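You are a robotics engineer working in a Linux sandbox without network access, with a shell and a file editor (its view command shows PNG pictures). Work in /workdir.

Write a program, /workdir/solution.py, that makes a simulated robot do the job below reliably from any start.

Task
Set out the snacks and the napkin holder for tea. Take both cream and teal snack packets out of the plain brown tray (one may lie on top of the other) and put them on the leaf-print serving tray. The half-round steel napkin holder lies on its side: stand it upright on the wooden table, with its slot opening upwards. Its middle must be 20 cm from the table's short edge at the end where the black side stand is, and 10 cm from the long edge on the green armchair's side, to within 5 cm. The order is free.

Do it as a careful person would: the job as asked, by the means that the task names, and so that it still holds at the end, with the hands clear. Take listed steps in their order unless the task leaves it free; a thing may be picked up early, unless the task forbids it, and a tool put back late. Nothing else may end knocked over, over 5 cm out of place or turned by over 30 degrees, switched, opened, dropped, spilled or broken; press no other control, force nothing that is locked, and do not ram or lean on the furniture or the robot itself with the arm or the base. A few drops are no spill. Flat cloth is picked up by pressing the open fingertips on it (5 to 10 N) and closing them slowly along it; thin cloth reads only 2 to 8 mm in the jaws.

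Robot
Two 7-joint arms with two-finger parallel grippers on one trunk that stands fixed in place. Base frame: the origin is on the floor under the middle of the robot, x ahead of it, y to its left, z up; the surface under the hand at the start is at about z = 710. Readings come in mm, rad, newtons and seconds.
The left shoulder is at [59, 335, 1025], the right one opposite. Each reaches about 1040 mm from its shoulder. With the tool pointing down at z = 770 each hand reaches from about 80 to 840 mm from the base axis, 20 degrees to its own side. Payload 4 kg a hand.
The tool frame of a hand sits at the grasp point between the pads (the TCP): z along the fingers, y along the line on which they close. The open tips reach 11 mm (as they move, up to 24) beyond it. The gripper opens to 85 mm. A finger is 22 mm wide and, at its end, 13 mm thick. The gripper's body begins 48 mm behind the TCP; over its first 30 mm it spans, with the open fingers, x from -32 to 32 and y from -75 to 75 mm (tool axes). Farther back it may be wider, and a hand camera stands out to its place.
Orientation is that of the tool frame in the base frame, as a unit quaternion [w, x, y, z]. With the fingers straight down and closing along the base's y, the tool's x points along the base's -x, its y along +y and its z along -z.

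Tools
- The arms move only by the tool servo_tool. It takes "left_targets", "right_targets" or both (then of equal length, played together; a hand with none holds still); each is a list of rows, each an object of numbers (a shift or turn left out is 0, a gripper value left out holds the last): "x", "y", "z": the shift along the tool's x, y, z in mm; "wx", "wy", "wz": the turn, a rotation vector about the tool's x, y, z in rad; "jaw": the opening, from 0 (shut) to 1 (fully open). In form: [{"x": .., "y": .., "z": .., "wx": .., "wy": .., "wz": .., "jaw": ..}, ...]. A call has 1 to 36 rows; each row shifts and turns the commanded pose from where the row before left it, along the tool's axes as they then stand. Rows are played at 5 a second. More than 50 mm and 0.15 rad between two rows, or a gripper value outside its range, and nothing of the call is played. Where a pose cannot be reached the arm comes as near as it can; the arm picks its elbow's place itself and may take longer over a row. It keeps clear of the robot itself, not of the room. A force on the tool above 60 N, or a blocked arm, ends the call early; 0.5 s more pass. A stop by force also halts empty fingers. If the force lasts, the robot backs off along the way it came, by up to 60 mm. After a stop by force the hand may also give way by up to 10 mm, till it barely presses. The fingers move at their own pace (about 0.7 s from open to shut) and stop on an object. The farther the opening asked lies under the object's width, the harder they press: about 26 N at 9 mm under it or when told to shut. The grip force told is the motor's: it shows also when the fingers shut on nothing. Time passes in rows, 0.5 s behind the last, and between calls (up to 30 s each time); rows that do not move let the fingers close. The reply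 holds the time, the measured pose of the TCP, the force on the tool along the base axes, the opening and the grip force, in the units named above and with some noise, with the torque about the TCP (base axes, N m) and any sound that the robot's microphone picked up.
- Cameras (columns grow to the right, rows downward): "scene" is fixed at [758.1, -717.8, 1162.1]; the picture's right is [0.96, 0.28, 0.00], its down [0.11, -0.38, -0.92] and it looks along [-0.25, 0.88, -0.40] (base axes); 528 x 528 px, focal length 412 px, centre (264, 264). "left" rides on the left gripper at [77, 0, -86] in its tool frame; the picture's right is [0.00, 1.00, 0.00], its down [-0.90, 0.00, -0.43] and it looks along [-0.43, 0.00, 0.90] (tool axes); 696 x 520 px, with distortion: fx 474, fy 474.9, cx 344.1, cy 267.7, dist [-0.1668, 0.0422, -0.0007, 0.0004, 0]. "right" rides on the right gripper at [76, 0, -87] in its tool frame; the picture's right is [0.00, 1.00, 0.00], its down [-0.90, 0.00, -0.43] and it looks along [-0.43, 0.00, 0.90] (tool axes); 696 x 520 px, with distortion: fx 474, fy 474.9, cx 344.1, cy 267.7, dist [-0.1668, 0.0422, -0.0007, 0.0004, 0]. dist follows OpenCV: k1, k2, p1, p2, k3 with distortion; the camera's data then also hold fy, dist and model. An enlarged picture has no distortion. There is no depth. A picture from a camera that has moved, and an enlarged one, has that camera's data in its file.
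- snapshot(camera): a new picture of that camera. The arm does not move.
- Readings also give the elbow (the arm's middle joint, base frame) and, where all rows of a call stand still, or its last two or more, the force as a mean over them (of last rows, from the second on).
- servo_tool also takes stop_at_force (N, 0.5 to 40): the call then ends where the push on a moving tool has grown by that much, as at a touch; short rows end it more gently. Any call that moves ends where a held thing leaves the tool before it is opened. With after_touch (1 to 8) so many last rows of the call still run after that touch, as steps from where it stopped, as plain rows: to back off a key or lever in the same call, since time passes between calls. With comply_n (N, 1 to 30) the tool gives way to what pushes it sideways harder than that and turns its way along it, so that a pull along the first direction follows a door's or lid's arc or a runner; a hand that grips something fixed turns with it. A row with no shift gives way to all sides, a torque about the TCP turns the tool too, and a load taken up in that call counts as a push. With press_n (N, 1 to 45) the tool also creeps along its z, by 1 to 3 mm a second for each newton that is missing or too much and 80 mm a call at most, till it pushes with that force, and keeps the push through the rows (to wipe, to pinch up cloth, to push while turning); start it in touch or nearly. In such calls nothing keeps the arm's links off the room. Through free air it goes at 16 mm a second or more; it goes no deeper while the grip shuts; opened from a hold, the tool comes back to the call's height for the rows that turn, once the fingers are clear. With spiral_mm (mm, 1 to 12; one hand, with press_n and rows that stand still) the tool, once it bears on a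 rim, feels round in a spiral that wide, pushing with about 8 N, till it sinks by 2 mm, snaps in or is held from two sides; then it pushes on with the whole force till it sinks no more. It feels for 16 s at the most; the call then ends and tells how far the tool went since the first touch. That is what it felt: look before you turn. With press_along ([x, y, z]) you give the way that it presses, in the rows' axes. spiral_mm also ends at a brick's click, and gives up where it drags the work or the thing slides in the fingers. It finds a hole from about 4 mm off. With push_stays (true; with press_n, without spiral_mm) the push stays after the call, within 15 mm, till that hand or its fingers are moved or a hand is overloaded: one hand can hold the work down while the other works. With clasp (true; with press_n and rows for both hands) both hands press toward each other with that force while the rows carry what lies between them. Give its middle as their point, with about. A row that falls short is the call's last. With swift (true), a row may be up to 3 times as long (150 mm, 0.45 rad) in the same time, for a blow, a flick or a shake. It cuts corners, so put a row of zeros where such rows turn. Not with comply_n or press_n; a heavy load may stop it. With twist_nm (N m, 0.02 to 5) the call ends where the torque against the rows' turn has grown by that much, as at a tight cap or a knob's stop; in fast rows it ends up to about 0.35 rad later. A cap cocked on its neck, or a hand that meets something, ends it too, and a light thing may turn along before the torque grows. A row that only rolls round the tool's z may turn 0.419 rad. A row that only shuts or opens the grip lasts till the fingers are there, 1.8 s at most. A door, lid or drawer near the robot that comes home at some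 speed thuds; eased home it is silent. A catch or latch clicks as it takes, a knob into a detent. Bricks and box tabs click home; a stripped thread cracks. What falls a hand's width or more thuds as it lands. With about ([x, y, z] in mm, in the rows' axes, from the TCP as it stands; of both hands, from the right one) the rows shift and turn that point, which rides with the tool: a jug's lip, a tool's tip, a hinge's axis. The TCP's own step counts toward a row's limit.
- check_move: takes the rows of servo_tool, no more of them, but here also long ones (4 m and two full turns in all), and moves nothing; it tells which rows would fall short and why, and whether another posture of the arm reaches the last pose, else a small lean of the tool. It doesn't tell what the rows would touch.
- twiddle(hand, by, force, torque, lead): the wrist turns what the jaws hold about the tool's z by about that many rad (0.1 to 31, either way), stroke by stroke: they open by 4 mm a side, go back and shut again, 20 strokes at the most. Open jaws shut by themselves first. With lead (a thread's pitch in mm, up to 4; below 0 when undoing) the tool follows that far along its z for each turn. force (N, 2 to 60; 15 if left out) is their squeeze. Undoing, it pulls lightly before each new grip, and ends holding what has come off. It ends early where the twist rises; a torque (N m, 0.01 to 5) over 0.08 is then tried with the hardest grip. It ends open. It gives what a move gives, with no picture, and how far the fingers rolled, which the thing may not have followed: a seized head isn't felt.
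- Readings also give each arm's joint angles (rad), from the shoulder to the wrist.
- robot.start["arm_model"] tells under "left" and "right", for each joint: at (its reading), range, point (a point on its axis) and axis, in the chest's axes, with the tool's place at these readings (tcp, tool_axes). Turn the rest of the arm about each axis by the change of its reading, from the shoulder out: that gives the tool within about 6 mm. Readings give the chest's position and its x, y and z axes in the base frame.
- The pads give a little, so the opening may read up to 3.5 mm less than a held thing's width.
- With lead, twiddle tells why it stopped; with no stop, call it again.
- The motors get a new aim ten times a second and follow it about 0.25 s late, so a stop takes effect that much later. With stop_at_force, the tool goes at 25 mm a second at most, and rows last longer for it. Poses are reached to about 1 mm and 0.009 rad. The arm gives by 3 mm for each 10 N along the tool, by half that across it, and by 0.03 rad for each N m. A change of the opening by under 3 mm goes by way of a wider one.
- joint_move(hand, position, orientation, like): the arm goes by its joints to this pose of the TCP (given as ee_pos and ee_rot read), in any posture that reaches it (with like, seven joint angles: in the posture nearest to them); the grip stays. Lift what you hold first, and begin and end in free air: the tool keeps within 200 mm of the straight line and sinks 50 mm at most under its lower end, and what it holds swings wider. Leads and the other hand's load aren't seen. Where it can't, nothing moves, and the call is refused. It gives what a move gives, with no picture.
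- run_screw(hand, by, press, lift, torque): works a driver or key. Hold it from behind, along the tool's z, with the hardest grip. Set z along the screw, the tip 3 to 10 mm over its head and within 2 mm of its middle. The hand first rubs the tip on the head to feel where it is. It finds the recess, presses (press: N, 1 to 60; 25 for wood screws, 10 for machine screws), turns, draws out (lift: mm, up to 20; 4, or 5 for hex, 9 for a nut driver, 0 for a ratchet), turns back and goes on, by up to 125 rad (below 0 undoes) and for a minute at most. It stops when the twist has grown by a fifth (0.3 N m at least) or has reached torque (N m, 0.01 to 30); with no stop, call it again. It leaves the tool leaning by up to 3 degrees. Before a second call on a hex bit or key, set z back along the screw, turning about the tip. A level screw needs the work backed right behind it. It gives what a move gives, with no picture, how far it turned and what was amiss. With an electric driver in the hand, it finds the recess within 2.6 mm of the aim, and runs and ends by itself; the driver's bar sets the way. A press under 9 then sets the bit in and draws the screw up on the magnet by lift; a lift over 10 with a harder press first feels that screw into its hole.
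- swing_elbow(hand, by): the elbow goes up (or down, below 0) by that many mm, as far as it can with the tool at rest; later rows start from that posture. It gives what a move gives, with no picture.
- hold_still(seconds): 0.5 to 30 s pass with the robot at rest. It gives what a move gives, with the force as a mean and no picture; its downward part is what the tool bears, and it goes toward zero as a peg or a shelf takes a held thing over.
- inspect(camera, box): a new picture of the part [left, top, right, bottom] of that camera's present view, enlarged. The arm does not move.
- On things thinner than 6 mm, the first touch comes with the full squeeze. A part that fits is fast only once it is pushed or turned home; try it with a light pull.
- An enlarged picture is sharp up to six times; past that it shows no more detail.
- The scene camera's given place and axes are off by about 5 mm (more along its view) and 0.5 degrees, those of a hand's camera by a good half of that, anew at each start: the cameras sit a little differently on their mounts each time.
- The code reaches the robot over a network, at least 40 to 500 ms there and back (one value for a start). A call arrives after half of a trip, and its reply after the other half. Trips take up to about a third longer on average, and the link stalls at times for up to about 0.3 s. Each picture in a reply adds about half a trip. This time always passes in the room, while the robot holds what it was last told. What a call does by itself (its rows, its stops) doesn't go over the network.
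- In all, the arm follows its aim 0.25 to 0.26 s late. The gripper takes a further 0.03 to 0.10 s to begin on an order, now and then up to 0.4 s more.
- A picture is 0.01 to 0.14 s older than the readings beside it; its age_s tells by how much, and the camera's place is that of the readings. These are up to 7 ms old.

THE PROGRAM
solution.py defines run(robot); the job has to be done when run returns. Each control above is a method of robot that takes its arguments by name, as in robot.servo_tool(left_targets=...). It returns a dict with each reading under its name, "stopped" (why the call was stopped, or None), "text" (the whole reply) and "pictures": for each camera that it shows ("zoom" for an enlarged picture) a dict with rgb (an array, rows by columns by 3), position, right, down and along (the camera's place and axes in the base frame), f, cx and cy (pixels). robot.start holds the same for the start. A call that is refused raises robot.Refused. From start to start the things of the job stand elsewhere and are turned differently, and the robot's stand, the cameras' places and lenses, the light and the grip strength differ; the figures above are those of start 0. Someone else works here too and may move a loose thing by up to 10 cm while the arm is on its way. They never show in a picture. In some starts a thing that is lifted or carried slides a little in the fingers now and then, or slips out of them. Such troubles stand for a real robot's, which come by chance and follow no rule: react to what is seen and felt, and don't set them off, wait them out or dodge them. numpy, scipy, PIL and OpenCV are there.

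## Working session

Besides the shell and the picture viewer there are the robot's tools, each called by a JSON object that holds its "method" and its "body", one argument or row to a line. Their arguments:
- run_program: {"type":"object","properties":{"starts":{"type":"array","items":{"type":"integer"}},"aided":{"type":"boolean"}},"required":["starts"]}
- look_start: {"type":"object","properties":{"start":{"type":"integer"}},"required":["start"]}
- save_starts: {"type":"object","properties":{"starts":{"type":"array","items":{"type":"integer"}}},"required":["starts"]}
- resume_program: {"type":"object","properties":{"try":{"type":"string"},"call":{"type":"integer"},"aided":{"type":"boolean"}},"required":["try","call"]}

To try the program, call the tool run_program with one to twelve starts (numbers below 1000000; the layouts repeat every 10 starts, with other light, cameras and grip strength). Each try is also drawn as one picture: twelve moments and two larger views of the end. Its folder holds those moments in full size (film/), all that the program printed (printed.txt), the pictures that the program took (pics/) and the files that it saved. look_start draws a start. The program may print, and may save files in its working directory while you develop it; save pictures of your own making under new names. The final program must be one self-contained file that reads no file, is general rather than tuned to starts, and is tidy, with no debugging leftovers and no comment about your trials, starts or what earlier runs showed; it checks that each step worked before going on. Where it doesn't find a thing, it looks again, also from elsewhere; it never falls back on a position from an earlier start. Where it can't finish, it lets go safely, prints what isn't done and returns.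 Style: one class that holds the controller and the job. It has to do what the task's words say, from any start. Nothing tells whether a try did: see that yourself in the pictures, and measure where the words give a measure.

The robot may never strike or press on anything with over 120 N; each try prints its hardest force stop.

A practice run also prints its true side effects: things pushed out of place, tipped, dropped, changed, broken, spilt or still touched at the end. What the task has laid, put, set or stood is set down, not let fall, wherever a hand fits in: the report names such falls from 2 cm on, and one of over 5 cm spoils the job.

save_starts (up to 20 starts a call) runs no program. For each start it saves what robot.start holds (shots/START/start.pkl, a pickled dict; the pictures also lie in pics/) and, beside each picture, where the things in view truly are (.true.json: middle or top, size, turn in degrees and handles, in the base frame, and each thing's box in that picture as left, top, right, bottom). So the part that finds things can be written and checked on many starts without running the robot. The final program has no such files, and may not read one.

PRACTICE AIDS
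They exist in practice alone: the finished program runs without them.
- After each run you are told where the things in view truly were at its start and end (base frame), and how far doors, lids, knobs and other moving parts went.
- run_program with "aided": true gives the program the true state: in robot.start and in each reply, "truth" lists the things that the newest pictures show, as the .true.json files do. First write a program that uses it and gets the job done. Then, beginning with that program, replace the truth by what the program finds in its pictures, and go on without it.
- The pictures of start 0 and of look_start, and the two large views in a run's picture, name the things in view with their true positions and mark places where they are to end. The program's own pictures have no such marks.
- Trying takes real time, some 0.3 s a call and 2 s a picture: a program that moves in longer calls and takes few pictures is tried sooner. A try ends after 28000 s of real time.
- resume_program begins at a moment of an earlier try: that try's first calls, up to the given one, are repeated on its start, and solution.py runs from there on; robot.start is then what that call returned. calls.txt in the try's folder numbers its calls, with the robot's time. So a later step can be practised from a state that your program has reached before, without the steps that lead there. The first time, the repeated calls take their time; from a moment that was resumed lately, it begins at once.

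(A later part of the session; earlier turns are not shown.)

View /workdir/dev/v.png

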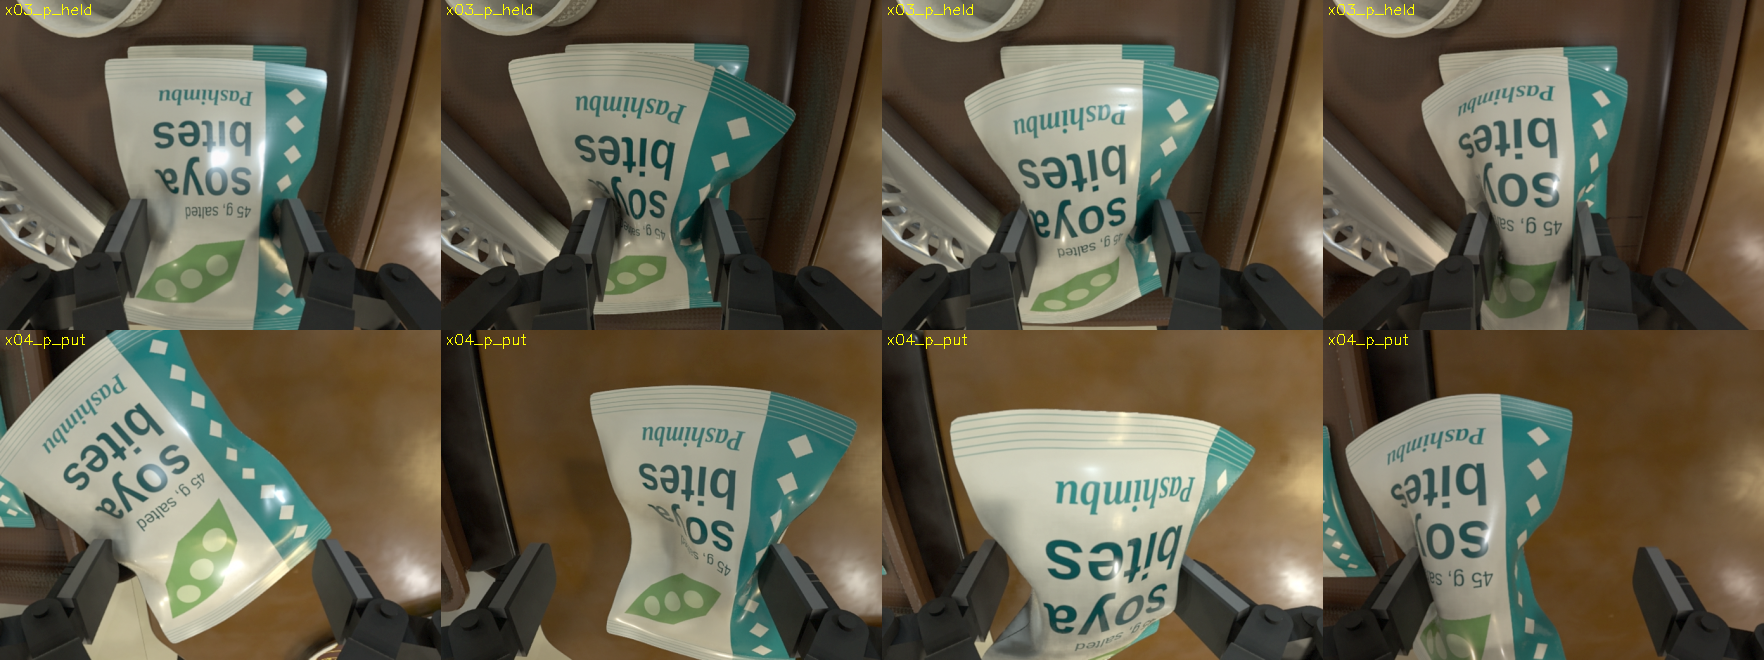

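```bash
cd /workdir; ls; ls dev runs; cat dev/lib.py; cat dev/mk.sh
```

```text
__pycache__
dev
pics
runs
shots
solution.py
start0
dev:
e1.py
e2.py
e3.py
e4.py
e5.py
e6.py
e7.py
e8.py
kin.py
last.sh
lib.py
m.py
m0.png
m2.png
m4.png
m6.png
m8.png
mk.sh
mont.py
tr.py
v.png

runs:
002_start0
003_start0
004_start0
005_start0
006_start0
007_start3
007_start5
008_start3
008_start5
009_start10
009_start11
009_start12
009_start14
009_start16
009_start3
010_start24
010_start25
010_start26
010_start27
010_start28
010_start29
010_start30
010_start31
010_start32
010_start33
010_start34
010_start35
import numpy as np, cv2, pickle
from scipy.spatial.transform import Rotation as Rot
np.set_printoptions(precision=1, suppress=True, linewidth=160)
A=lambda *a: np.array(a,float)
def unit(v): v=np.asarray(v,float); return v/np.linalg.norm(v)
def q2R(q): return Rot.from_quat([q[1],q[2],q[3],q[0]]).as_matrix()
def R2q(R): x,y,z,w=Rot.from_matrix(R).as_quat(); return [float(w),float(x),float(y),float(z)]
def rot(ax,deg): return Rot.from_rotvec(unit(ax)*np.radians(deg)).as_matrix()
DOWN=np.diag([-1.,1,-1])
def frame(z,y):
    z=unit(z); y=unit(np.asarray(y,float)-z*np.dot(y,z)); return np.column_stack([np.cross(y,z),y,z])
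def down(yaw=0): return rot([0,0,1],yaw)@DOWN
class B:
    def __init__(s,robot):
        s.r=robot; s.last=robot.start; s.n=0; s.truth=robot.start.get('truth')
    def upd(s,rep):
        if 'left_ee_pos' in rep: s.last=rep
        if rep.get('truth'): s.truth=rep['truth']
        return rep
    def pose(s,h): return np.array(s.last[h+'_ee_pos'],float),q2R(s.last[h+'_ee_rot'])
    def force(s,h): return np.array(s.last[h+'_force'],float)
    def path(s,h,way,step=40,turn=0.13,n=None):
        p,R=s.pose(h); rows=[]
        for w in way:
            q=p if w[0] is None else np.asarray(w[0],float); Q=R if len(w)<2 or w[1] is None else w[1]
            rv=Rot.from_matrix(R.T@Q).as_rotvec()
            k=n or max(1,int(np.ceil(np.linalg.norm(q-p)/step)),int(np.ceil(np.linalg.norm(rv)/turn)))
            for i in range(k):
                Ri=R@Rot.from_rotvec(rv*i/k).as_matrix(); d=Ri.T@(q-p)/k
                row=dict(zip(('x','y','z','wx','wy','wz'),map(float,[*d,*(rv/k)])))
                if len(w)>2 and w[2] is not None: row['jaw']=float(w[2])
                rows.append(row)
            p,R=q,Q
        return rows
    def play(s,h,rows,**kw):
        for i in range(0,len(rows),36):
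            rep=s.upd(s.r.servo_tool(**{h+'_targets':rows[i:i+36]},**kw))
            if rep['stopped']: print('STOP',rep['stopped']); break
        return rep
    def go(s,h,p=None,R=None,jaw=None,step=40,turn=0.13,**kw):
        rep=s.play(h,s.path(h,[(p,R,jaw)],step,turn),**kw); s.say(h,p,R); return rep
    def via(s,h,way,step=40,turn=0.13,**kw):
        rep=s.play(h,s.path(h,way,step,turn),**kw); s.say(h,way[-1][0],way[-1][1] if len(way[-1])>1 else None); return rep
    def jaw(s,h,j,n=1):
        rep=s.play(h,[{'jaw':float(j)}]*n); s.say(h); return rep
    def say(s,h,p=None,R=None):
        q,Q=s.pose(h); L=s.last
        e='' if p is None else f'err {q-np.asarray(p)}'
        if R is not None: e+=f' rot {np.degrees(Rot.from_matrix(R.T@Q).magnitude()):.1f}'
        print(f"t{L['t']} {h} {q} {e} F{L[h+'_force']} M{L[h+'_moment']} op {L[h+'_opening']} g {L[h+'_grasp_force']} el {L[h+'_elbow']}")
    def snap(s,c,name=None):
        rep=s.upd(s.r.snapshot(camera=c)); p=rep['pictures'][c]; s.save(p,name or c); return p
    def zoom(s,c,box,name=None):
        rep=s.upd(s.r.inspect(camera=c,box=[int(b) for b in box])); p=rep['pictures']['zoom']; s.save(p,name or 'z'+c); return p
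    def save(s,p,name):
        s.n+=1; cv2.imwrite(f'x{s.n:02d}_{name}.png',p['rgb'][:,:,::-1]); pickle.dump(p,open(f'x{s.n:02d}_{name}.pkl','wb'))
    def things(s,*names):
        for t in s.truth or []:
            if not names or any(n in t['name'] for n in names): print('   T',t['name'],t.get('centre'),t.get('yaw'),t.get('tilt'),t.get('foot_top_z'))
    def lookat(s,h,target,dist,R):
        cam=A(77,0,-86); al=unit([-0.43,0,0.9])
        return np.asarray(target,float)-R@(cam+al*dist)
def tip(op):
    a0=np.radians(-5.9); return 24-57.15*(np.cos(a0)-np.sqrt(1-(np.sin(a0)+op/114.3)**2))
def proj(p,P):
    d=np.asarray(P,float)-p['position']; return A(p['cx']+p['f']*(d@p['right'])/(d@p['along']),p['cy']+p['f']*(d@p['down'])/(d@p['along']))
def zoomat(b,P,r=55,name=None):
    u,v=proj(b.r.start['pictures']['scene'],P); u=np.clip(u,r,527-r); v=np.clip(v,r,527-r)
    return b.zoom('scene',[u-r,v-r*.75,u+r,v+r*.75],name)
def att(yaw,tilt=0,az=0):
    return rot([-np.sin(np.radians(az)),np.cos(np.radians(az)),0],-tilt)@down(yaw)
def split(R,h):
    z=R[:,2]; ax=np.cross([0,0,-1],z); n=np.linalg.norm(ax)
    sw=ax/n*np.arctan2(n,-z[2]) if n>1e-9 else np.zeros(3)
    Y=Rot.from_rotvec(-sw).as_matrix()@R
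    yaw=np.degrees(np.arctan2(-Y[0,1],Y[1,1])); mid=120 if h=='left' else -150
    return sw,(yaw-mid+180)%360-180+mid
def sweep(b,h,p,R,jaw=None):
    p0,R0=b.pose(h); s0,y0=split(R0,h); s1,y1=split(R,h); p=np.asarray(p,float)
    n=int(max(1,np.ceil(np.hypot(np.radians(y1-y0),np.linalg.norm(s1-s0))/0.13),np.ceil(np.linalg.norm(p-p0)/40)))
    return [(p0+(p-p0)*t,Rot.from_rotvec(s0+(s1-s0)*t).as_matrix()@down(y0+(y1-y0)*t),jaw) for t in np.arange(1,n+1)/n]
def fly(b,h,p,R,jaw=None):
    rep=b.via(h,sweep(b,h,p,R,jaw),step=49,turn=0.149); print('    q',b.last[h+'_joint angles'])
    assert np.linalg.norm(b.pose(h)[0]-p)<15, rep['text']
import os,re
START=int((re.findall(r'start(\d+)',os.getcwd()) or [0])[0])
SH={'left':A(59,335,1025),'right':A(59,-335,1025)}
def wrap(a): return (a+180)%360-180
def posture(h,p,R):
    w=np.asarray(p)-310*R[:,2]-SH[h]; az=np.arctan2(w[1],w[0]); d=min(np.linalg.norm(w),730)
    j4=np.arccos((d*d-421**2-314**2)/(2*421*314)); j2=np.arctan2(np.hypot(*w[:2]),w[2])-np.arctan2(314*np.sin(j4),421+314*np.cos(j4))
    pitch=np.pi-np.arctan2(R[:2,2]@[np.cos(az),np.sin(az)],-R[2,2]); sg=-1 if h=='left' else 1
    tw=np.radians(wrap(split(R,h)[1]-np.degrees(az)-180))
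    return [float(v) for v in (sg*az,j2,0,j4,0,pitch-j2-j4,sg*tw)]
def jmove(b,h,p,R):
    like=posture(h,p,R); t=b.last['t']
    b.upd(b.r.joint_move(hand=h,position=[float(v) for v in p],orientation=R2q(R),like=like))
    return like
#!/bin/sh
cat /workdir/dev/lib.py /workdir/dev/$1.py > /workdir/solution.py
```

```bash
cd /workdir; cat dev/e8.py; echo ------; cat dev/e7.py; cat dev/m.py; cat dev/kin.py
```

```text
class J(B):
    def say(s,*a): pass
    def rep(s,tag,h='left'):
        L=s.last; return f"{tag} F{np.array(L[h+'_force'])} M{np.linalg.norm(L[h+'_moment']):.2f} op{L[h+'_opening']:.0f} g{L[h+'_grasp_force']}"
    def shot(s,c,name):
        rep=s.upd(s.r.snapshot(camera=c)); p=dict(rep['pictures'][c]); p['truth']=rep.get('truth'); p['tcp']=s.pose(c) if c!='scene' else None; p['op']=rep.get(c+'_opening')
        s.n+=1; pickle.dump(p,open(f'x{s.n:02d}_{name}.pkl','wb')); cv2.imwrite(f'x{s.n:02d}_{name}.png',p['rgb'][:,:,::-1])
        return [A(*t['centre']) for t in s.truth if t['name']=='snack packet']
VAR=[(dz,end) for dz in (-1,-5,-8) for end in (60,50,40,32)]
def run(robot):
    b=J(robot); h='left'; dz,end=VAR[START%12]; log=open('log.txt','w')
    P=lambda *a: print(*a,file=log,flush=True)
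    P('VAR',dz,end)
    R=down(180)
    like=jmove(b,'right',[520,-480,1030],down(-170))
    like=jmove(b,h,[630,200,900],R); P('jm',b.last['t'],np.round(like,2).tolist(),b.last['left_joint angles'])
    for k in range(2):
        c=max([c for c in b.shot(h,'p_near1') if c[1]>80],key=lambda c:c[2])
        b.go(h,A(c[0],c[1],815),R,jaw=1); b.play(h,[{}])
        c=max([c for c in b.shot(h,'p_near2') if c[1]>80],key=lambda c:c[2])
        zt=max(c[2]+dz,715.5)
        b.via(h,[([*c[:2],zt+tip(85)+d],R) for d in (40,25,15,10,6,3,0)]); s1=b.rep('down')
        b.via(h,[([*c[:2],zt+tip(o)],R,o/85) for o in np.linspace(80,end,int((80-end)/5)+1)]); s2=b.rep('pinch')
        r1=b.go(h,[*c[:2],805],R,step=12); s3=b.rep('lift'); q=b.shot(h,'p_held')
        P(k,c,s1,'|',s2,'|',s3,[int(x[2]) for x in q],(r1['stopped'] or '')[:60])
        d=A(640+0*k,-20-120*k,0)
        if max(x[2] for x in q)<765: b.go(h,[630,200,900],R,jaw=1); continue
        r2=b.via(h,[(A(*d[:2],805),R),(A(*d[:2],760),R)],step=30); s4=b.rep('carry')
        z=(717 if START%10==3 else 713)+tip(end)
        b.go(h,A(*d[:2],z),R,step=6)
        b.via(h,[(A(*d[:2],z),R,o/85) for o in np.linspace(end+8,85,4)]); s5=b.rep('open')
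        b.go(h,A(*d[:2],830),R,step=15); q=b.shot(h,'p_put')
        P('   ',s4,(r2['stopped'] or '')[:60],'|',s5,'|',b.rep('up'),[x-d for x in q if x[1]<80 or x[2]>760], 'STUCK' if max(x[2] for x in q)>760 else '')
        if max(x[2] for x in q)>760: break
        b.go(h,[630,200,900],R)
------
import json
SH={'left':A(59,335,1025),'right':A(59,-335,1025)}
class J(B):
    def say(s,*a): pass
    def play(s,h,rows,**kw):
        for i in range(0,len(rows),36):
            rep=s.upd(s.r.servo_tool(**{h+'_targets':rows[i:i+36]},**kw))
            if rep['stopped']:
                print(f"t{rep['t']} STOP",rep['stopped'][:90],s.pose(h)[0],rep[h+'_opening'])
                if 'left the tool' in rep['stopped']: raise RuntimeError('slip')
                break
        return rep
    def shot(s,c,name):
        rep=s.upd(s.r.snapshot(camera=c)); p=dict(rep['pictures'][c]); p['truth']=rep.get('truth'); p['tcp']=s.pose(c) if c!='scene' else None; p['op']=rep.get(c+'_opening')
        s.n+=1; pickle.dump(p,open(f'x{s.n:02d}_{name}.pkl','wb')); cv2.imwrite(f'x{s.n:02d}_{name}.png',p['rgb'][:,:,::-1])
        for t in s.truth:
            if 'centre' in t:
                k=t['name']; 
                if k in('napkin holder','leaf-print serving tray','brown tray'):
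                    if k in s.T and np.linalg.norm(np.subtract(t['centre'],s.T[k]['centre']))>8 and k!='napkin holder': print('MOVED',k,s.T[k]['centre'],t['centre'],s.last['t'])
                    s.T[k]=t
        open('log.txt','a').write(' '.join(map(str,(f"t{s.last['t']} {name}",[(t['name'][:5],t['centre'],t.get('yaw'),t.get('tilt')) for t in s.truth if t['name'] in (('napkin holder',) if name[0]=='h' else ('snack packet',))],s.last.get(c+'_opening'),s.last.get(c+'_grasp_force'))))+'\n')
    def fly(s,h,p,R,jaw=None):
        way=sweep(s,h,p,R,jaw); s.via(h,way+[way[-1]]*2,step=49,turn=0.149)
        s.ey=max(s.ey,s.last['left_elbow'][1])
        if np.linalg.norm(s.pose(h)[0]-p)>15: print('SHORT',h,p,s.pose(h)[0],s.last['text'][:300]); raise RuntimeError('short')
    def nadir(s,h,cam):
        az=np.degrees(np.arctan2(*(cam-SH[h])[1::-1])); R=att(az+180,25,az); s.fly(h,cam-R@A(77,0,-86),R,jaw=1)
def run(robot):
    b=J(robot); b.T={}; b.ey=0
    try: job(b)
    except RuntimeError as e:
        print('FAIL',e); b.r.hold_still(seconds=1); b.shot('scene','p_fail'); b.shot('left','h_fail'); b.shot('right','h_fail')
    print('elbow y',b.ey)

def job(b):
    h='left'
    b.nadir('left',A(620,250,1130)); b.shot('left','p_survey')
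    b.nadir('right',A(800,-100,1130)); b.shot('right','corner')
    b.nadir('right',A(420,-300,1230)); b.shot('right','tray')
    bt=A(*b.T['brown tray']['centre']); goal=A(bt[0]+158,bt[1]-380,710)
    for k in range(3):
        try: holder(b,goal); break
        except RuntimeError as e:
            if str(e)!='slip': raise
            for hh in ('right','left'):
                p,R=b.pose(hh); b.go(hh,p-R[:,2]*70,R,jaw=1); b.shot(hh,'h_slip')
            b.shot('scene','h_slip')
            t=b.T['napkin holder']
            if abs(t['tilt']-90)>8 or np.linalg.norm((A(*t['centre'])-SH['left'])[:2])>725: break
    tc=A(*b.T['leaf-print serving tray']['centre'])
    p=A(520,-580,1030); d=tc-p; az=np.degrees(np.arctan2(d[1],d[0])); off=np.degrees(np.arctan2(np.hypot(*d[:2])+60,-d[2]+100))
    b.fly('right',p,att(az,off-22,az)); b.shot('right','watch')
    k=0
    for tries in range(4):
        try: packet(b,k); k+=1
        except RuntimeError as e:
            if str(e)!='slip': raise
            p,R=b.pose(h); b.go(h,p+A(0,0,60),R,jaw=1); b.shot(h,'p_slip')
        if k==2: break
    b.fly(h,A(500,100,950),down(170))
    tc=A(*b.T['leaf-print serving tray']['centre']); b.nadir('right',A(tc[0],tc[1],1130)); b.shot('right','p_tray')
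def packet(b,k):
        h='left'; tc=A(*b.T['leaf-print serving tray']['centre'])
        def pk():
            P=[t['centre'] for t in b.truth if t['name']=='snack packet' and np.linalg.norm(A(*t['centre'])-tc)>150]; return A(*max(P,key=lambda c:c[2]))
        R=down(180); c=pk()
        b.fly(h,A(c[0]+20,c[1],880),R,jaw=1); b.shot(h,'p_near1'); c=pk()
        b.fly(h,A(c[0],c[1],815),R,jaw=1); b.shot(h,'p_near2'); c=pk()
        zt=max(c[2]-7,716); end=24
        b.via(h,[([*c[:2],zt+tip(85)+d],R) for d in (40,25,15,8,3,0)])
        b.via(h,[([*c[:2],zt+tip(o)],R,o/85) for o in np.linspace(78,end,8)]); print('  pinch',b.last['left_force'],b.last['left_grasp_force'])
        b.go(h,[*c[:2],805],R,step=12); b.shot(h,'p_held')
        b.fly(h,A(560,-20,805),down(170))
        b.shot('right','watch')
        t=b.T['leaf-print serving tray']; tc=A(*t['centre']); ax=A(np.cos(np.radians(t['yaw'])),np.sin(np.radians(t['yaw'])),0)
        if ax@(tc-SH[h])<0: ax=-ax
        d=tc+ax*(60 if k==0 else -60); r=d-SH[h]; az=np.degrees(np.arctan2(r[1],r[0])); tilt=np.degrees(np.arcsin(max(0,np.hypot(*r[:2])-690)/310))
        yaw=(t['yaw']+90-(az+150)+90)%180-90+az+150
        R=att(yaw,tilt,az); print('  tilt',tilt,yaw)
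        z=717+tip(end)*np.cos(np.radians(tilt))+25*np.sin(np.radians(tilt))
        b.fly(h,A(*d[:2],z+35),R); b.shot('right','watch')
        b.go(h,A(*d[:2],z),R,step=5,stop_at_force=4)
        p=b.pose(h)[0]
        b.via(h,[(p+A(0,0,(o-end)*.5*np.sin(np.radians(tilt))),R,o/85) for o in np.linspace(end+8,85,5)])
        b.go(h,p-R[:,2]*90,R,step=20)
        b.fly(h,A(560,100,900),down(170)); b.shot('right','p_watch'); b.shot(h,'p_look')
def holder(b,goal):
    h='left'
    s=np.radians(45); Z=rot([0,0,1],8)
    u=Z@A(1,0,0); v=Z@A(0,-np.cos(s),np.sin(s)); w=np.cross(u,v); w*=np.sign(w[2])
    C=A(690,-120,800); RL=frame(-w,v); ph=np.radians(45); zr=u*np.sin(ph)-v*np.cos(ph); RR=frame(zr,-w); G=C-48*u-3*v
    b.fly('right',G-zr*110,RR,jaw=0.6)
    for z in (860,800):
        t=b.T['napkin holder']; c=A(*t['centre']); R=down(t['yaw'])
        b.fly(h,A(*c[:2],z),R,jaw=1); b.shot(h,'h_near')
    t=b.T['napkin holder']; c=A(*t['centre']); R=down(t['yaw'])
    b.fly(h,A(*c[:2],760),R)
    b.go(h,[*c[:2],c[2]-9+tip(76)],R,step=5,stop_at_force=5)
    b.via(h,[(None,None,j) for j in (0.9,0.8,0.7)])
    b.go(h,[*c[:2],800],R,step=15); b.shot(h,'h_held')
    b.fly(h,[630,60,800],down(120)); b.fly(h,C+w*4,RL); b.shot(h,'h_held'); b.shot('right','h_hand')
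    b.go('right',G+-zr*45,RR,step=20); b.go('right',G,RR,step=10,stop_at_force=5)
    b.via('right',[(None,None,j) for j in (0.4,0.25,0.1)])
    if b.last['right_opening']<15: raise RuntimeError('nogrip')
    b.jaw(h,1); b.go(h,C+w*100,RL,step=20); b.shot('right','h_held')
    u=unit([*(goal-SH['right'])[:2],0]); v=A(0,0,1); w=np.cross(v,u); zr=u*np.sin(ph)-v*np.cos(ph)
    RR=frame(zr,-w); G=goal+A(0,0,38)-48*u-3*v
    b.fly('right',G+[0,0,25],RR); b.shot('right','h_held')
    b.go('right',G-[0,0,10],RR,step=3,stop_at_force=4)
    b.via('right',[(None,None,j) for j in (0.3,0.4,0.5,0.6)])
    b.go('right',G-zr*120,RR,step=20,jaw=1); b.shot('right','h_stood')
    b.fly(h,[550,150,950],down(170))
    b.nadir('right',A(800,-100,1130)); b.shot('right','h_corner'); print('goal',goal)
import sys,cv2,numpy as np
# m.py out cols height files...
out,cols,H=sys.argv[1],int(sys.argv[2]),int(sys.argv[3]); ims=[]
for f in sys.argv[4:]:
    im=cv2.imread(f); im=cv2.resize(im,(int(im.shape[1]*H/im.shape[0]),H),interpolation=cv2.INTER_AREA)
    im=(255*(im/255.)**0.75).astype(np.uint8)
    cv2.putText(im,f.split('/')[-1][:-4],(4,14),0,0.5,(0,255,255),1); ims.append(im)
rows=[np.hstack(ims[i:i+cols]) for i in range(0,len(ims),cols)]
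W=max(r.shape[1] for r in rows)
cv2.imwrite(out,np.vstack([np.pad(r,((0,0),(0,W-r.shape[1]),(0,0))) for r in rows]))
from lib import *
from scipy.optimize import least_squares
S=pickle.load(open('/workdir/shots/0/start.pkl','rb'))
def fk(h,q):
    m=S['arm_model'][h]; R=np.eye(3); t=np.zeros(3); pts=[]
    for a,p,d in zip(m['axis'],m['point'],np.array(q)-m['at']):
        pts.append(R@p+t); Q=Rot.from_rotvec(unit(a)*d).as_matrix(); t=t+R@(p-Q@p); R=R@Q
    c=A(0,0,1024.8)
    return R@m['tcp']+t+c, R@np.array(m['tool_axes']).T, np.array(pts)+c
def ik(h,p,R,q0,ez=1400):
    m=S['arm_model'][h]; rg=np.array(m['range'])
    def f(q):
        P,Q,pts=fk(h,q); return np.r_[P-p,300*Rot.from_matrix(Q@R.T).as_rotvec(),(pts[3,2]-ez)*0.003,0.3*(q-q0)[:6]]
    r=least_squares(f,np.clip(q0,rg[:,0]+1e-3,rg[:,1]-1e-3),bounds=(rg[:,0],rg[:,1])); return r.x,np.linalg.norm(r.fun[:6]),fk(h,r.x)[2][3]
if __name__=='__main__':
  np.set_printoptions(precision=2)
  for roll in (45,60):
   for az in (0,-20,20):
    for C in (A(700,-130,790),A(640,-130,790)):
      s=np.radians(roll); Z=rot([0,0,1],az)
      u=Z@A(1,0,0); v=Z@A(0,-np.cos(s),np.sin(s)); w=np.cross(u,v); w*=np.sign(w[2])
      RL=frame(-w,v); ph=np.radians(45); zr=u*np.sin(ph)-v*np.cos(ph); RR=frame(zr,-w); G=C-48*u-3*v
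      print(roll,az,C,'yaws',split(RL,'left')[1].round(),split(RR,'right')[1].round())
      for h,p,R in (('left',C,RL),('right',G,RR),('right',G-zr*100,RR)):
        q0=np.array(S['arm_model'][h]['at']); q0[6]-=np.pi
        print('   ',h,*ik(h,p,R,q0))
```

```bash
cd /workdir; for s in 24 28 31 35; do echo == $s; cat runs/010_start$s/log.txt; done; ls runs/010_start24 runs/003_start0 runs/004_start0; cat dev/e2.py; cat dev/e3.py
```

```text
== 24
VAR -1 60
jm 15.3 [0.23, 0.78, 0.0, 1.17, 0.0, 1.19, -0.23] [0.23, 0.77, 0.016, 1.182, -0.01, 1.19, -0.213]
0 [661. 178. 742.] down F[-0.3 -0.2  0. ] M0.08 op86 g0.9 | pinch F[-0.6  0.2  0.5] M0.23 op59 g2.2 | lift F[0.  0.2 0.3] M0.46 op59 g0.2 [779, 723] 
    carry F[ 0.7 -0.1  0.2] M0.20 op60 g0.1  | open F[ 1.1 -0.9  1.9] M0.51 op85 g0.0 | up F[-0.3  0.2 -0.6] M0.30 op85 g0.0 [array([ 20.,  18., 803.])] STUCK
== 28
VAR -5 60
jm 16.6 [0.23, 0.78, 0.0, 1.17, 0.0, 1.19, -0.23] [0.225, 0.77, 0.005, 1.183, -0.005, 1.189, -0.22]
0 [611. 228. 742.] down F[-0.5 -0.9  1.5] M0.08 op87 g1.4 | pinch F[0.  0.  1.7] M0.22 op57 g1.3 | lift F[ 0.7  0.6 -0.1] M0.18 op57 g0.3 [789, 721] 
    carry F[-0.5 -0.4  0. ] M0.22 op57 g0.7  | open F[-0.2  0.6 -0.3] M0.12 op85 g0.1 | up F[-0.5 -0.1 -1.2] M0.08 op85 g0.2 [array([-14., -16., 804.])] STUCK
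== 31
VAR -5 32
jm 15.8 [0.23, 0.78, 0.0, 1.17, 0.0, 1.19, -0.23] [0.223, 0.768, 0.003, 1.187, -0.003, 1.185, -0.216]
0 [611. 178. 742.] down F[-0.1 -1.5  0.9] M0.06 op86 g0.0 | pinch F[0.4 1.1 1.1] M0.50 op32 g2.9 | lift F[-0.2 -0.3 -0.1] M0.47 op32 g1.7 [785, 722] 
    carry F[ 0.  -0.5 -1.2] M0.44 op32 g1.8  | open F[-0.6  0.  -1.4] M0.36 op85 g0.1 | up F[ 0.1  0.4 -0.5] M0.33 op85 g0.0 [array([  0.,  25., 822.])] STUCK
== 35
VAR -8 32
jm 18.4 [0.23, 0.78, 0.0, 1.17, 0.0, 1.19, -0.23] [0.225, 0.768, 0.007, 1.189, -0.007, 1.183, -0.216]
0 [611. 178. 742.] down F[-0.4 -0.1  1.2] M0.33 op85 g0.0 | pinch F[0.3 0.6 2.6] M0.08 op30 g4.0 | lift F[-0.7 -0.8  0.2] M0.20 op29 g1.4 [786, 722] 
    carry F[-0.2 -0.9  0. ] M0.04 op29 g0.8  | open F[-0.7 -0.4  0.1] M0.12 op85 g0.1 | up F[ 0.9  0.5 -1.4] M0.21 op85 g0.0 [array([  9., -15., 815.])] STUCK
runs/003_start0:
calls.txt
film
film.png
pics
printed.txt
solution.py
x01_zscene.pkl
x01_zscene.png
x02_zscene.pkl
x02_zscene.png
x03_zscene.pkl
x03_zscene.png
x04_zscene.pkl
x04_zscene.png
x05_zscene.pkl
x05_zscene.png
x06_zscene.pkl
x06_zscene.png
x07_zscene.pkl
x07_zscene.png
x08_left.pkl
x08_left.png

runs/004_start0:
calls.txt
film
film.png
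pics
printed.txt
solution.py
x01_zscene.pkl
x01_zscene.png
x02_zscene.pkl
x02_zscene.png
x03_zscene.pkl
x03_zscene.png
x04_left.pkl
x04_left.png
x05_zscene.pkl
x05_zscene.png
x06_zscene.pkl
x06_zscene.png
x07_zscene.pkl
x07_zscene.png
x08_zscene.pkl
x08_zscene.png
x09_zscene.pkl
x09_zscene.png
x10_left.pkl
x10_left.png
x11_zscene.pkl
x11_zscene.png
x12_zscene.pkl
x12_zscene.png

runs/010_start24:
calls.txt
film
film.png
log.txt
pics
printed.txt
solution.py
x01_p_near1.pkl
x01_p_near1.png
x02_p_near2.pkl
x02_p_near2.png
x03_p_held.pkl
x03_p_held.png
x04_p_put.pkl
x04_p_put.png
def run(robot):
    b=B(robot); h='left'
    R=down(0)
    b.go(h,[690,130,830],R,jaw=0)
    b.go(h,[690,125,800],R,jaw=0)
    def probe(x,y,z0,z1,fs=(2,)):
        print('probe',x,y)
        b.go(h,[x,y,z0],R)
        for f in fs:
            b.go(h,[x,y,z1],R,step=2,stop_at_force=f)
            b.play(h,[{}]*2); b.say(h)
        b.zoom('scene',[280,225,400,315]); b.things('snack','napkin')
        b.go(h,[x,y,z0],R)
    probe(780,150,800,720,(2,10))
    probe(661,178,790,740,(2,5,10))
    probe(661,222,790,745,(3,))
    probe(600,178,790,745,(3,))
    b.go(h,[661,178,800],R,jaw=1)
    b.go(h,[661,178,735],R,step=2,stop_at_force=6)
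    b.zoom('scene',[280,225,400,315]); b.things('snack','napkin')
    b.play(h,[{'jaw':float(j)} for j in np.linspace(0.95,0,20)],press_n=8); b.say(h)
    b.zoom('scene',[280,225,400,315]); b.things('snack','napkin')
    b.go(h,[661,178,830],R,step=10)
    b.zoom('scene',[280,205,400,295]); b.things('snack','napkin')
    b.snap('left')
def run(robot):
    import os; print(os.getcwd(), os.listdir('.'))
    b=B(robot); h='left'
    R=down(0)
    b.go('right',[450,-500,1000],R)
    for k,(zt,end,dst) in enumerate(((737,45,[496,-147]),(717,45,[376,-147]))):
        x,y=661,178
        b.go(h,[x,y,800],R,jaw=1)
        b.go(h,[x,y,zt+tip(85)],R,step=5)
        zoomat(b,[x,y,750]); b.things('snack')
        b.via(h,[([x,y,zt+tip(o)],R,o/85) for o in np.linspace(81,end,10)])
        zoomat(b,[x,y,750]); b.things('snack')
        b.go(h,[x,y,820],R,step=10)
        zoomat(b,[x,y,770]); b.things('snack')
        b.snap(h)
        R2=down(-90)
        b.go(h,[*dst,820],R2)
        b.go(h,[*dst,716+tip(end)],R2,step=8)
        zoomat(b,[*dst,730],70); b.things('snack')
        b.via(h,[([*dst,718+tip(end)],R2,o/85) for o in np.linspace(end,85,5)])
        b.go(h,[*dst,830],R2,step=20)
        zoomat(b,[*dst,730],70); b.things('snack')
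```

```bash
cd /workdir; python dev/m.py dev/v.png 2 520 runs/010_start24/x02*.png runs/010_start24/x03*.png runs/010_start24/x04*.png runs/010_start31/x04*.png
```

```text
(no output)
```

View /workdir/dev/v.png

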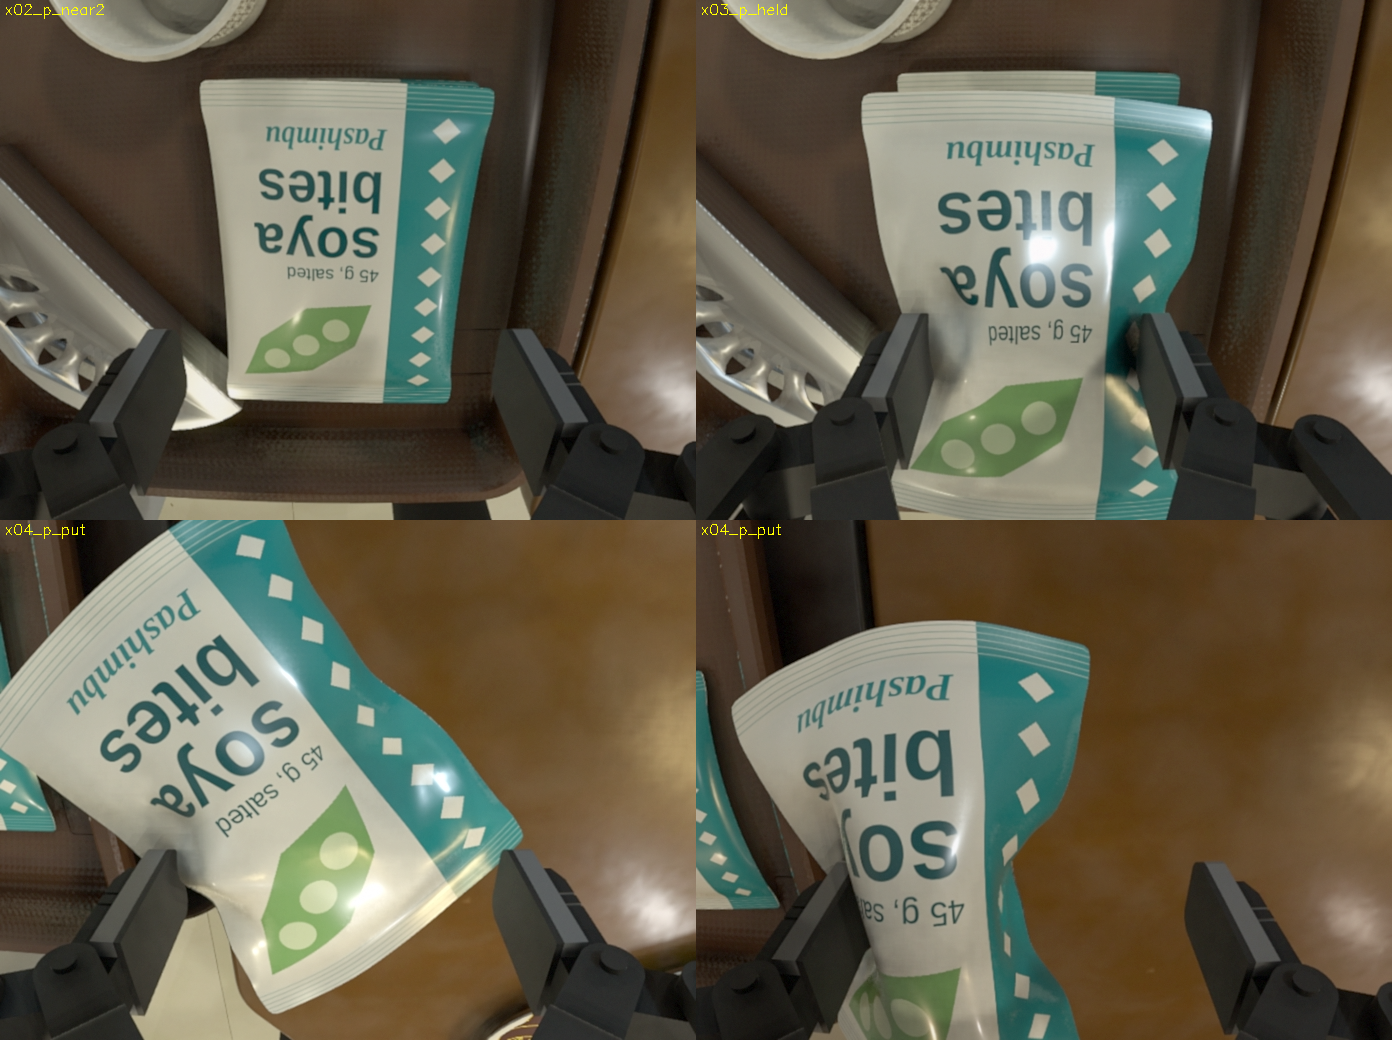

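```bash
cd /workdir; python dev/m.py dev/v.png 4 300 runs/003_start0/x0*.png; cut -c1-190 runs/003_start0/printed.txt | head -70
```

```text
t2.0 left [691.  129.  829.7] err [ 1.  -1.  -0.3] rot 0.4 F[-0.2, -0.1, 0.5] M[0.01, 0.05, 0.01] op 0.3 g 21.2 el [439.8, 301.0, 1205.0]
t3.0 left [690.4 125.7 800.5] err [0.4 0.7 0.5] rot 0.3 F[0.2, -0.2, 0.2] M[0.01, -0.01, 0.0] op 0.3 g 21.3 el [442.5, 304.6, 1199.0]
probe 780 150
t4.7 left [769.6 149.4 798.6] err [-10.4  -0.6  -1.4] rot 0.6 F[-0.2, 0.0, 0.2] M[0.0, 0.0, 0.0] op 0.3 g 20.3 el [466.3, 235.5, 1076.0]
t11.6 left [775.1 149.2 749.6] err [-4.9 -0.8 29.6] rot 0.7 F[0.2, -0.3, 0.4] M[0.01, 0.03, 0.01] op 0.3 g 21.6 el [466.9, 232.3, 1055.6]
t12.6 left [775.2 149.2 750. ]  F[0.0, 0.7, 0.4] M[0.0, -0.02, 0.03] op 0.3 g 21.0 el [466.9, 232.3, 1055.6]
t15.7 left [776.5 149.7 737.9] err [-3.5 -0.3 17.9] rot 0.8 F[-2.0, 0.5, 6.2] M[0.04, 0.1, 0.04] op 0.3 g 16.4 el [467.8, 235.4, 1043.5]
t16.7 left [776.6 149.8 737.9]  F[-1.2, -0.4, 5.6] M[-0.01, 0.1, 0.03] op 0.3 g 16.1 el [470.0, 232.5, 1043.2]
   T snack packet [661.0, 178.0, 742.0] 89.0 0 [733.0, 752.0]
   T snack packet [661.0, 177.0, 723.0] 90.0 0 [714.0, 733.0]
   T napkin holder [622.0, 304.0, 725.0] 39.0 90 [714.0, 737.0]
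t18.4 left [776.1 150.8 753. ] err [ -3.9   0.8 -47. ] rot 0.8 F[-0.2, -0.5, -0.2] M[0.0, 0.01, 0.01] op 0.3 g 21.0 el [466.8, 235.1, 1051.2]
probe 661 178
t20.6 left [660.6 178.3 790.9] err [-0.4  0.3  0.9] rot 0.4 F[-0.2, 0.3, 0.4] M[-0.01, 0.04, 0.0] op 0.3 g 21.3 el [400.0, 251.1, 1260.9]
STOP stopped in row 18 (left hand): the force on the tool changed by as much as was asked; the commanded pose now lies on the row's line, as far along as the tool got
t24.7 left [660.6 177.9 759.7] err [-0.4 -0.1 19.7] rot 0.5 F[-0.6, 1.0, 1.9] M[0.0, -0.01, -0.01] op 0.3 g 16.4 el [409.0, 248.2, 1245.0]
t25.7 left [660.6 177.9 759.8]  F[-0.7, 0.8, 1.3] M[0.0, 0.04, 0.03] op 0.3 g 15.7 el [407.7, 250.9, 1243.3]
STOP stopped in row 10 (left hand): the force on the tool changed by as much as was asked; the commanded pose now lies on the row's line, as far along as the tool got
t28.5 left [660.3 177.8 745. ] err [-0.7 -0.2  5. ] rot 0.3 F[0.7, 0.3, 2.9] M[0.0, 0.0, 0.02] op 0.3 g 16.1 el [414.7, 254.7, 1234.0]
t29.5 left [660.4 177.9 745. ]  F[-0.2, -0.3, 3.1] M[0.0, 0.0, 0.01] op 0.3 g 16.0 el [414.7, 254.7, 1234.0]
t30.8 left [661.8 177.8 743. ] err [ 0.8 -0.2  3. ] rot 0.2 F[-1.0, 0.6, 4.8] M[0.02, -0.03, -0.02] op 0.3 g 16.2 el [415.1, 250.3, 1234.1]
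t31.8 left [661.8 177.5 742.7]  F[-1.2, 0.9, 7.9] M[-0.03, 0.01, 0.02] op 0.3 g 16.5 el [413.8, 249.5, 1235.2]
   T snack packet [621.0, 183.0, 731.0] None None None
   T snack packet [661.0, 177.0, 721.0] None None None
   T napkin holder [618.0, 307.0, 725.0] 34.0 90 [714.0, 737.0]
t32.9 left [659.8 177.9 785.4] err [-1.2 -0.1 -4.6] rot 0.2 F[-0.3, -0.1, 0.1] M[-0.01, 0.03, -0.01] op 0.3 g 21.1 el [402.6, 257.2, 1257.5]
probe 661 222
t34.0 left [660.8 222.2 791.1] err [-0.2  0.2  1.1] rot 0.2 F[0.3, 0.7, -0.3] M[0.05, -0.04, 0.02] op 0.3 g 20.8 el [401.5, 290.8, 1263.9]
t39.4 left [661.3 222.4 745.2] err [0.3 0.4 0.2] rot 0.1 F[-0.2, 0.0, 1.3] M[-0.01, 0.01, 0.0] op 0.3 g 16.1 el [418.3, 299.6, 1240.9]
t40.4 left [661.4 222.4 745.4]  F[0.0, -0.4, 0.3] M[0.03, 0.0, 0.01] op 0.3 g 16.0 el [419.7, 298.0, 1241.7]
   T snack packet [619.0, 184.0, 729.0] None None None
   T snack packet [660.0, 177.0, 720.0] None None None
   T napkin holder [618.0, 307.0, 725.0] 34.0 90 [714.0, 737.0]
t41.6 left [660.2 223.4 791.1] err [-0.8  1.4  1.1] rot 0.2 F[0.0, 0.7, -1.3] M[-0.01, 0.01, 0.0] op 0.3 g 20.7 el [402.6, 302.4, 1262.8]
probe 600 178
t42.6 left [600.3 178.7 789.6] err [ 0.3  0.7 -0.4] rot 0.4 F[-0.8, 0.6, -0.1] M[-0.04, 0.0, 0.02] op 0.3 g 20.9 el [376.7, 279.2, 1294.8]
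t47.8 left [601.2 176.4 746.7] err [ 1.2 -1.6  1.7] rot 0.5 F[0.3, -0.5, 2.8] M[0.01, -0.02, 0.01] op 0.3 g 16.1 el [394.7, 268.7, 1272.2]
t48.8 left [601.1 176.5 746.7]  F[0.0, 0.0, 1.7] M[0.0, -0.01, -0.01] op 0.3 g 16.2 el [394.7, 268.7, 1272.2]
   T snack packet [619.0, 185.0, 725.0] None None None
   T snack packet [661.0, 177.0, 719.0] None None None
   T napkin holder [618.0, 307.0, 725.0] 34.0 90 [714.0, 737.0]
t50.0 left [600.  178.7 787.3] err [ 0.   0.7 -2.7] rot 0.4 F[-0.4, 0.7, -0.6] M[-0.01, 0.0, -0.04] op 0.3 g 20.9 el [377.0, 276.1, 1297.0]
t51.0 left [659.6 177.8 800.9] err [-1.4 -0.2  0.9] rot 0.5 F[0.9, 0.2, -0.1] M[0.01, 0.02, 0.02] op 85.0 g 0.2 el [404.8, 275.3, 1262.1]
t58.2 left [662.6 177.  735.2] err [ 1.6 -1.   0.2] rot 0.4 F[0.3, -0.2, 0.4] M[0.01, -0.02, -0.01] op 85.0 g 0.2 el [420.9, 268.8, 1226.3]
   T snack packet [618.0, 185.0, 725.0] None None None
   T snack packet [660.0, 177.0, 719.0] None None None
   T napkin holder [618.0, 307.0, 725.0] 34.0 90 [714.0, 737.0]
t68.2 left [664.4 176.8 742.9]  F[-0.4, -0.6, 7.0] M[0.03, -0.01, 0.0] op 6.3 g 5.5 el [422.8, 273.0, 1233.6]
   T snack packet [622.0, 185.0, 727.0] None None None
   T snack packet [662.0, 182.0, 720.0] None None None
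   T napkin holder [618.0, 307.0, 725.0] 34.0 90 [714.0, 737.0]
t70.7 left [660.3 178.  824.4] err [-0.7  0.  -5.6] rot 0.5 F[0.4, -1.2, -0.6] M[0.0, -0.02, 0.01] op 5.6 g 3.9 el [397.9, 280.9, 1268.4]
   T snack packet [617.0, 183.0, 795.0] None None None
   T snack packet [658.0, 183.0, 786.0] None None None
   T napkin holder [618.0, 307.0, 725.0] 34.0 90 [714.0, 737.0]
```

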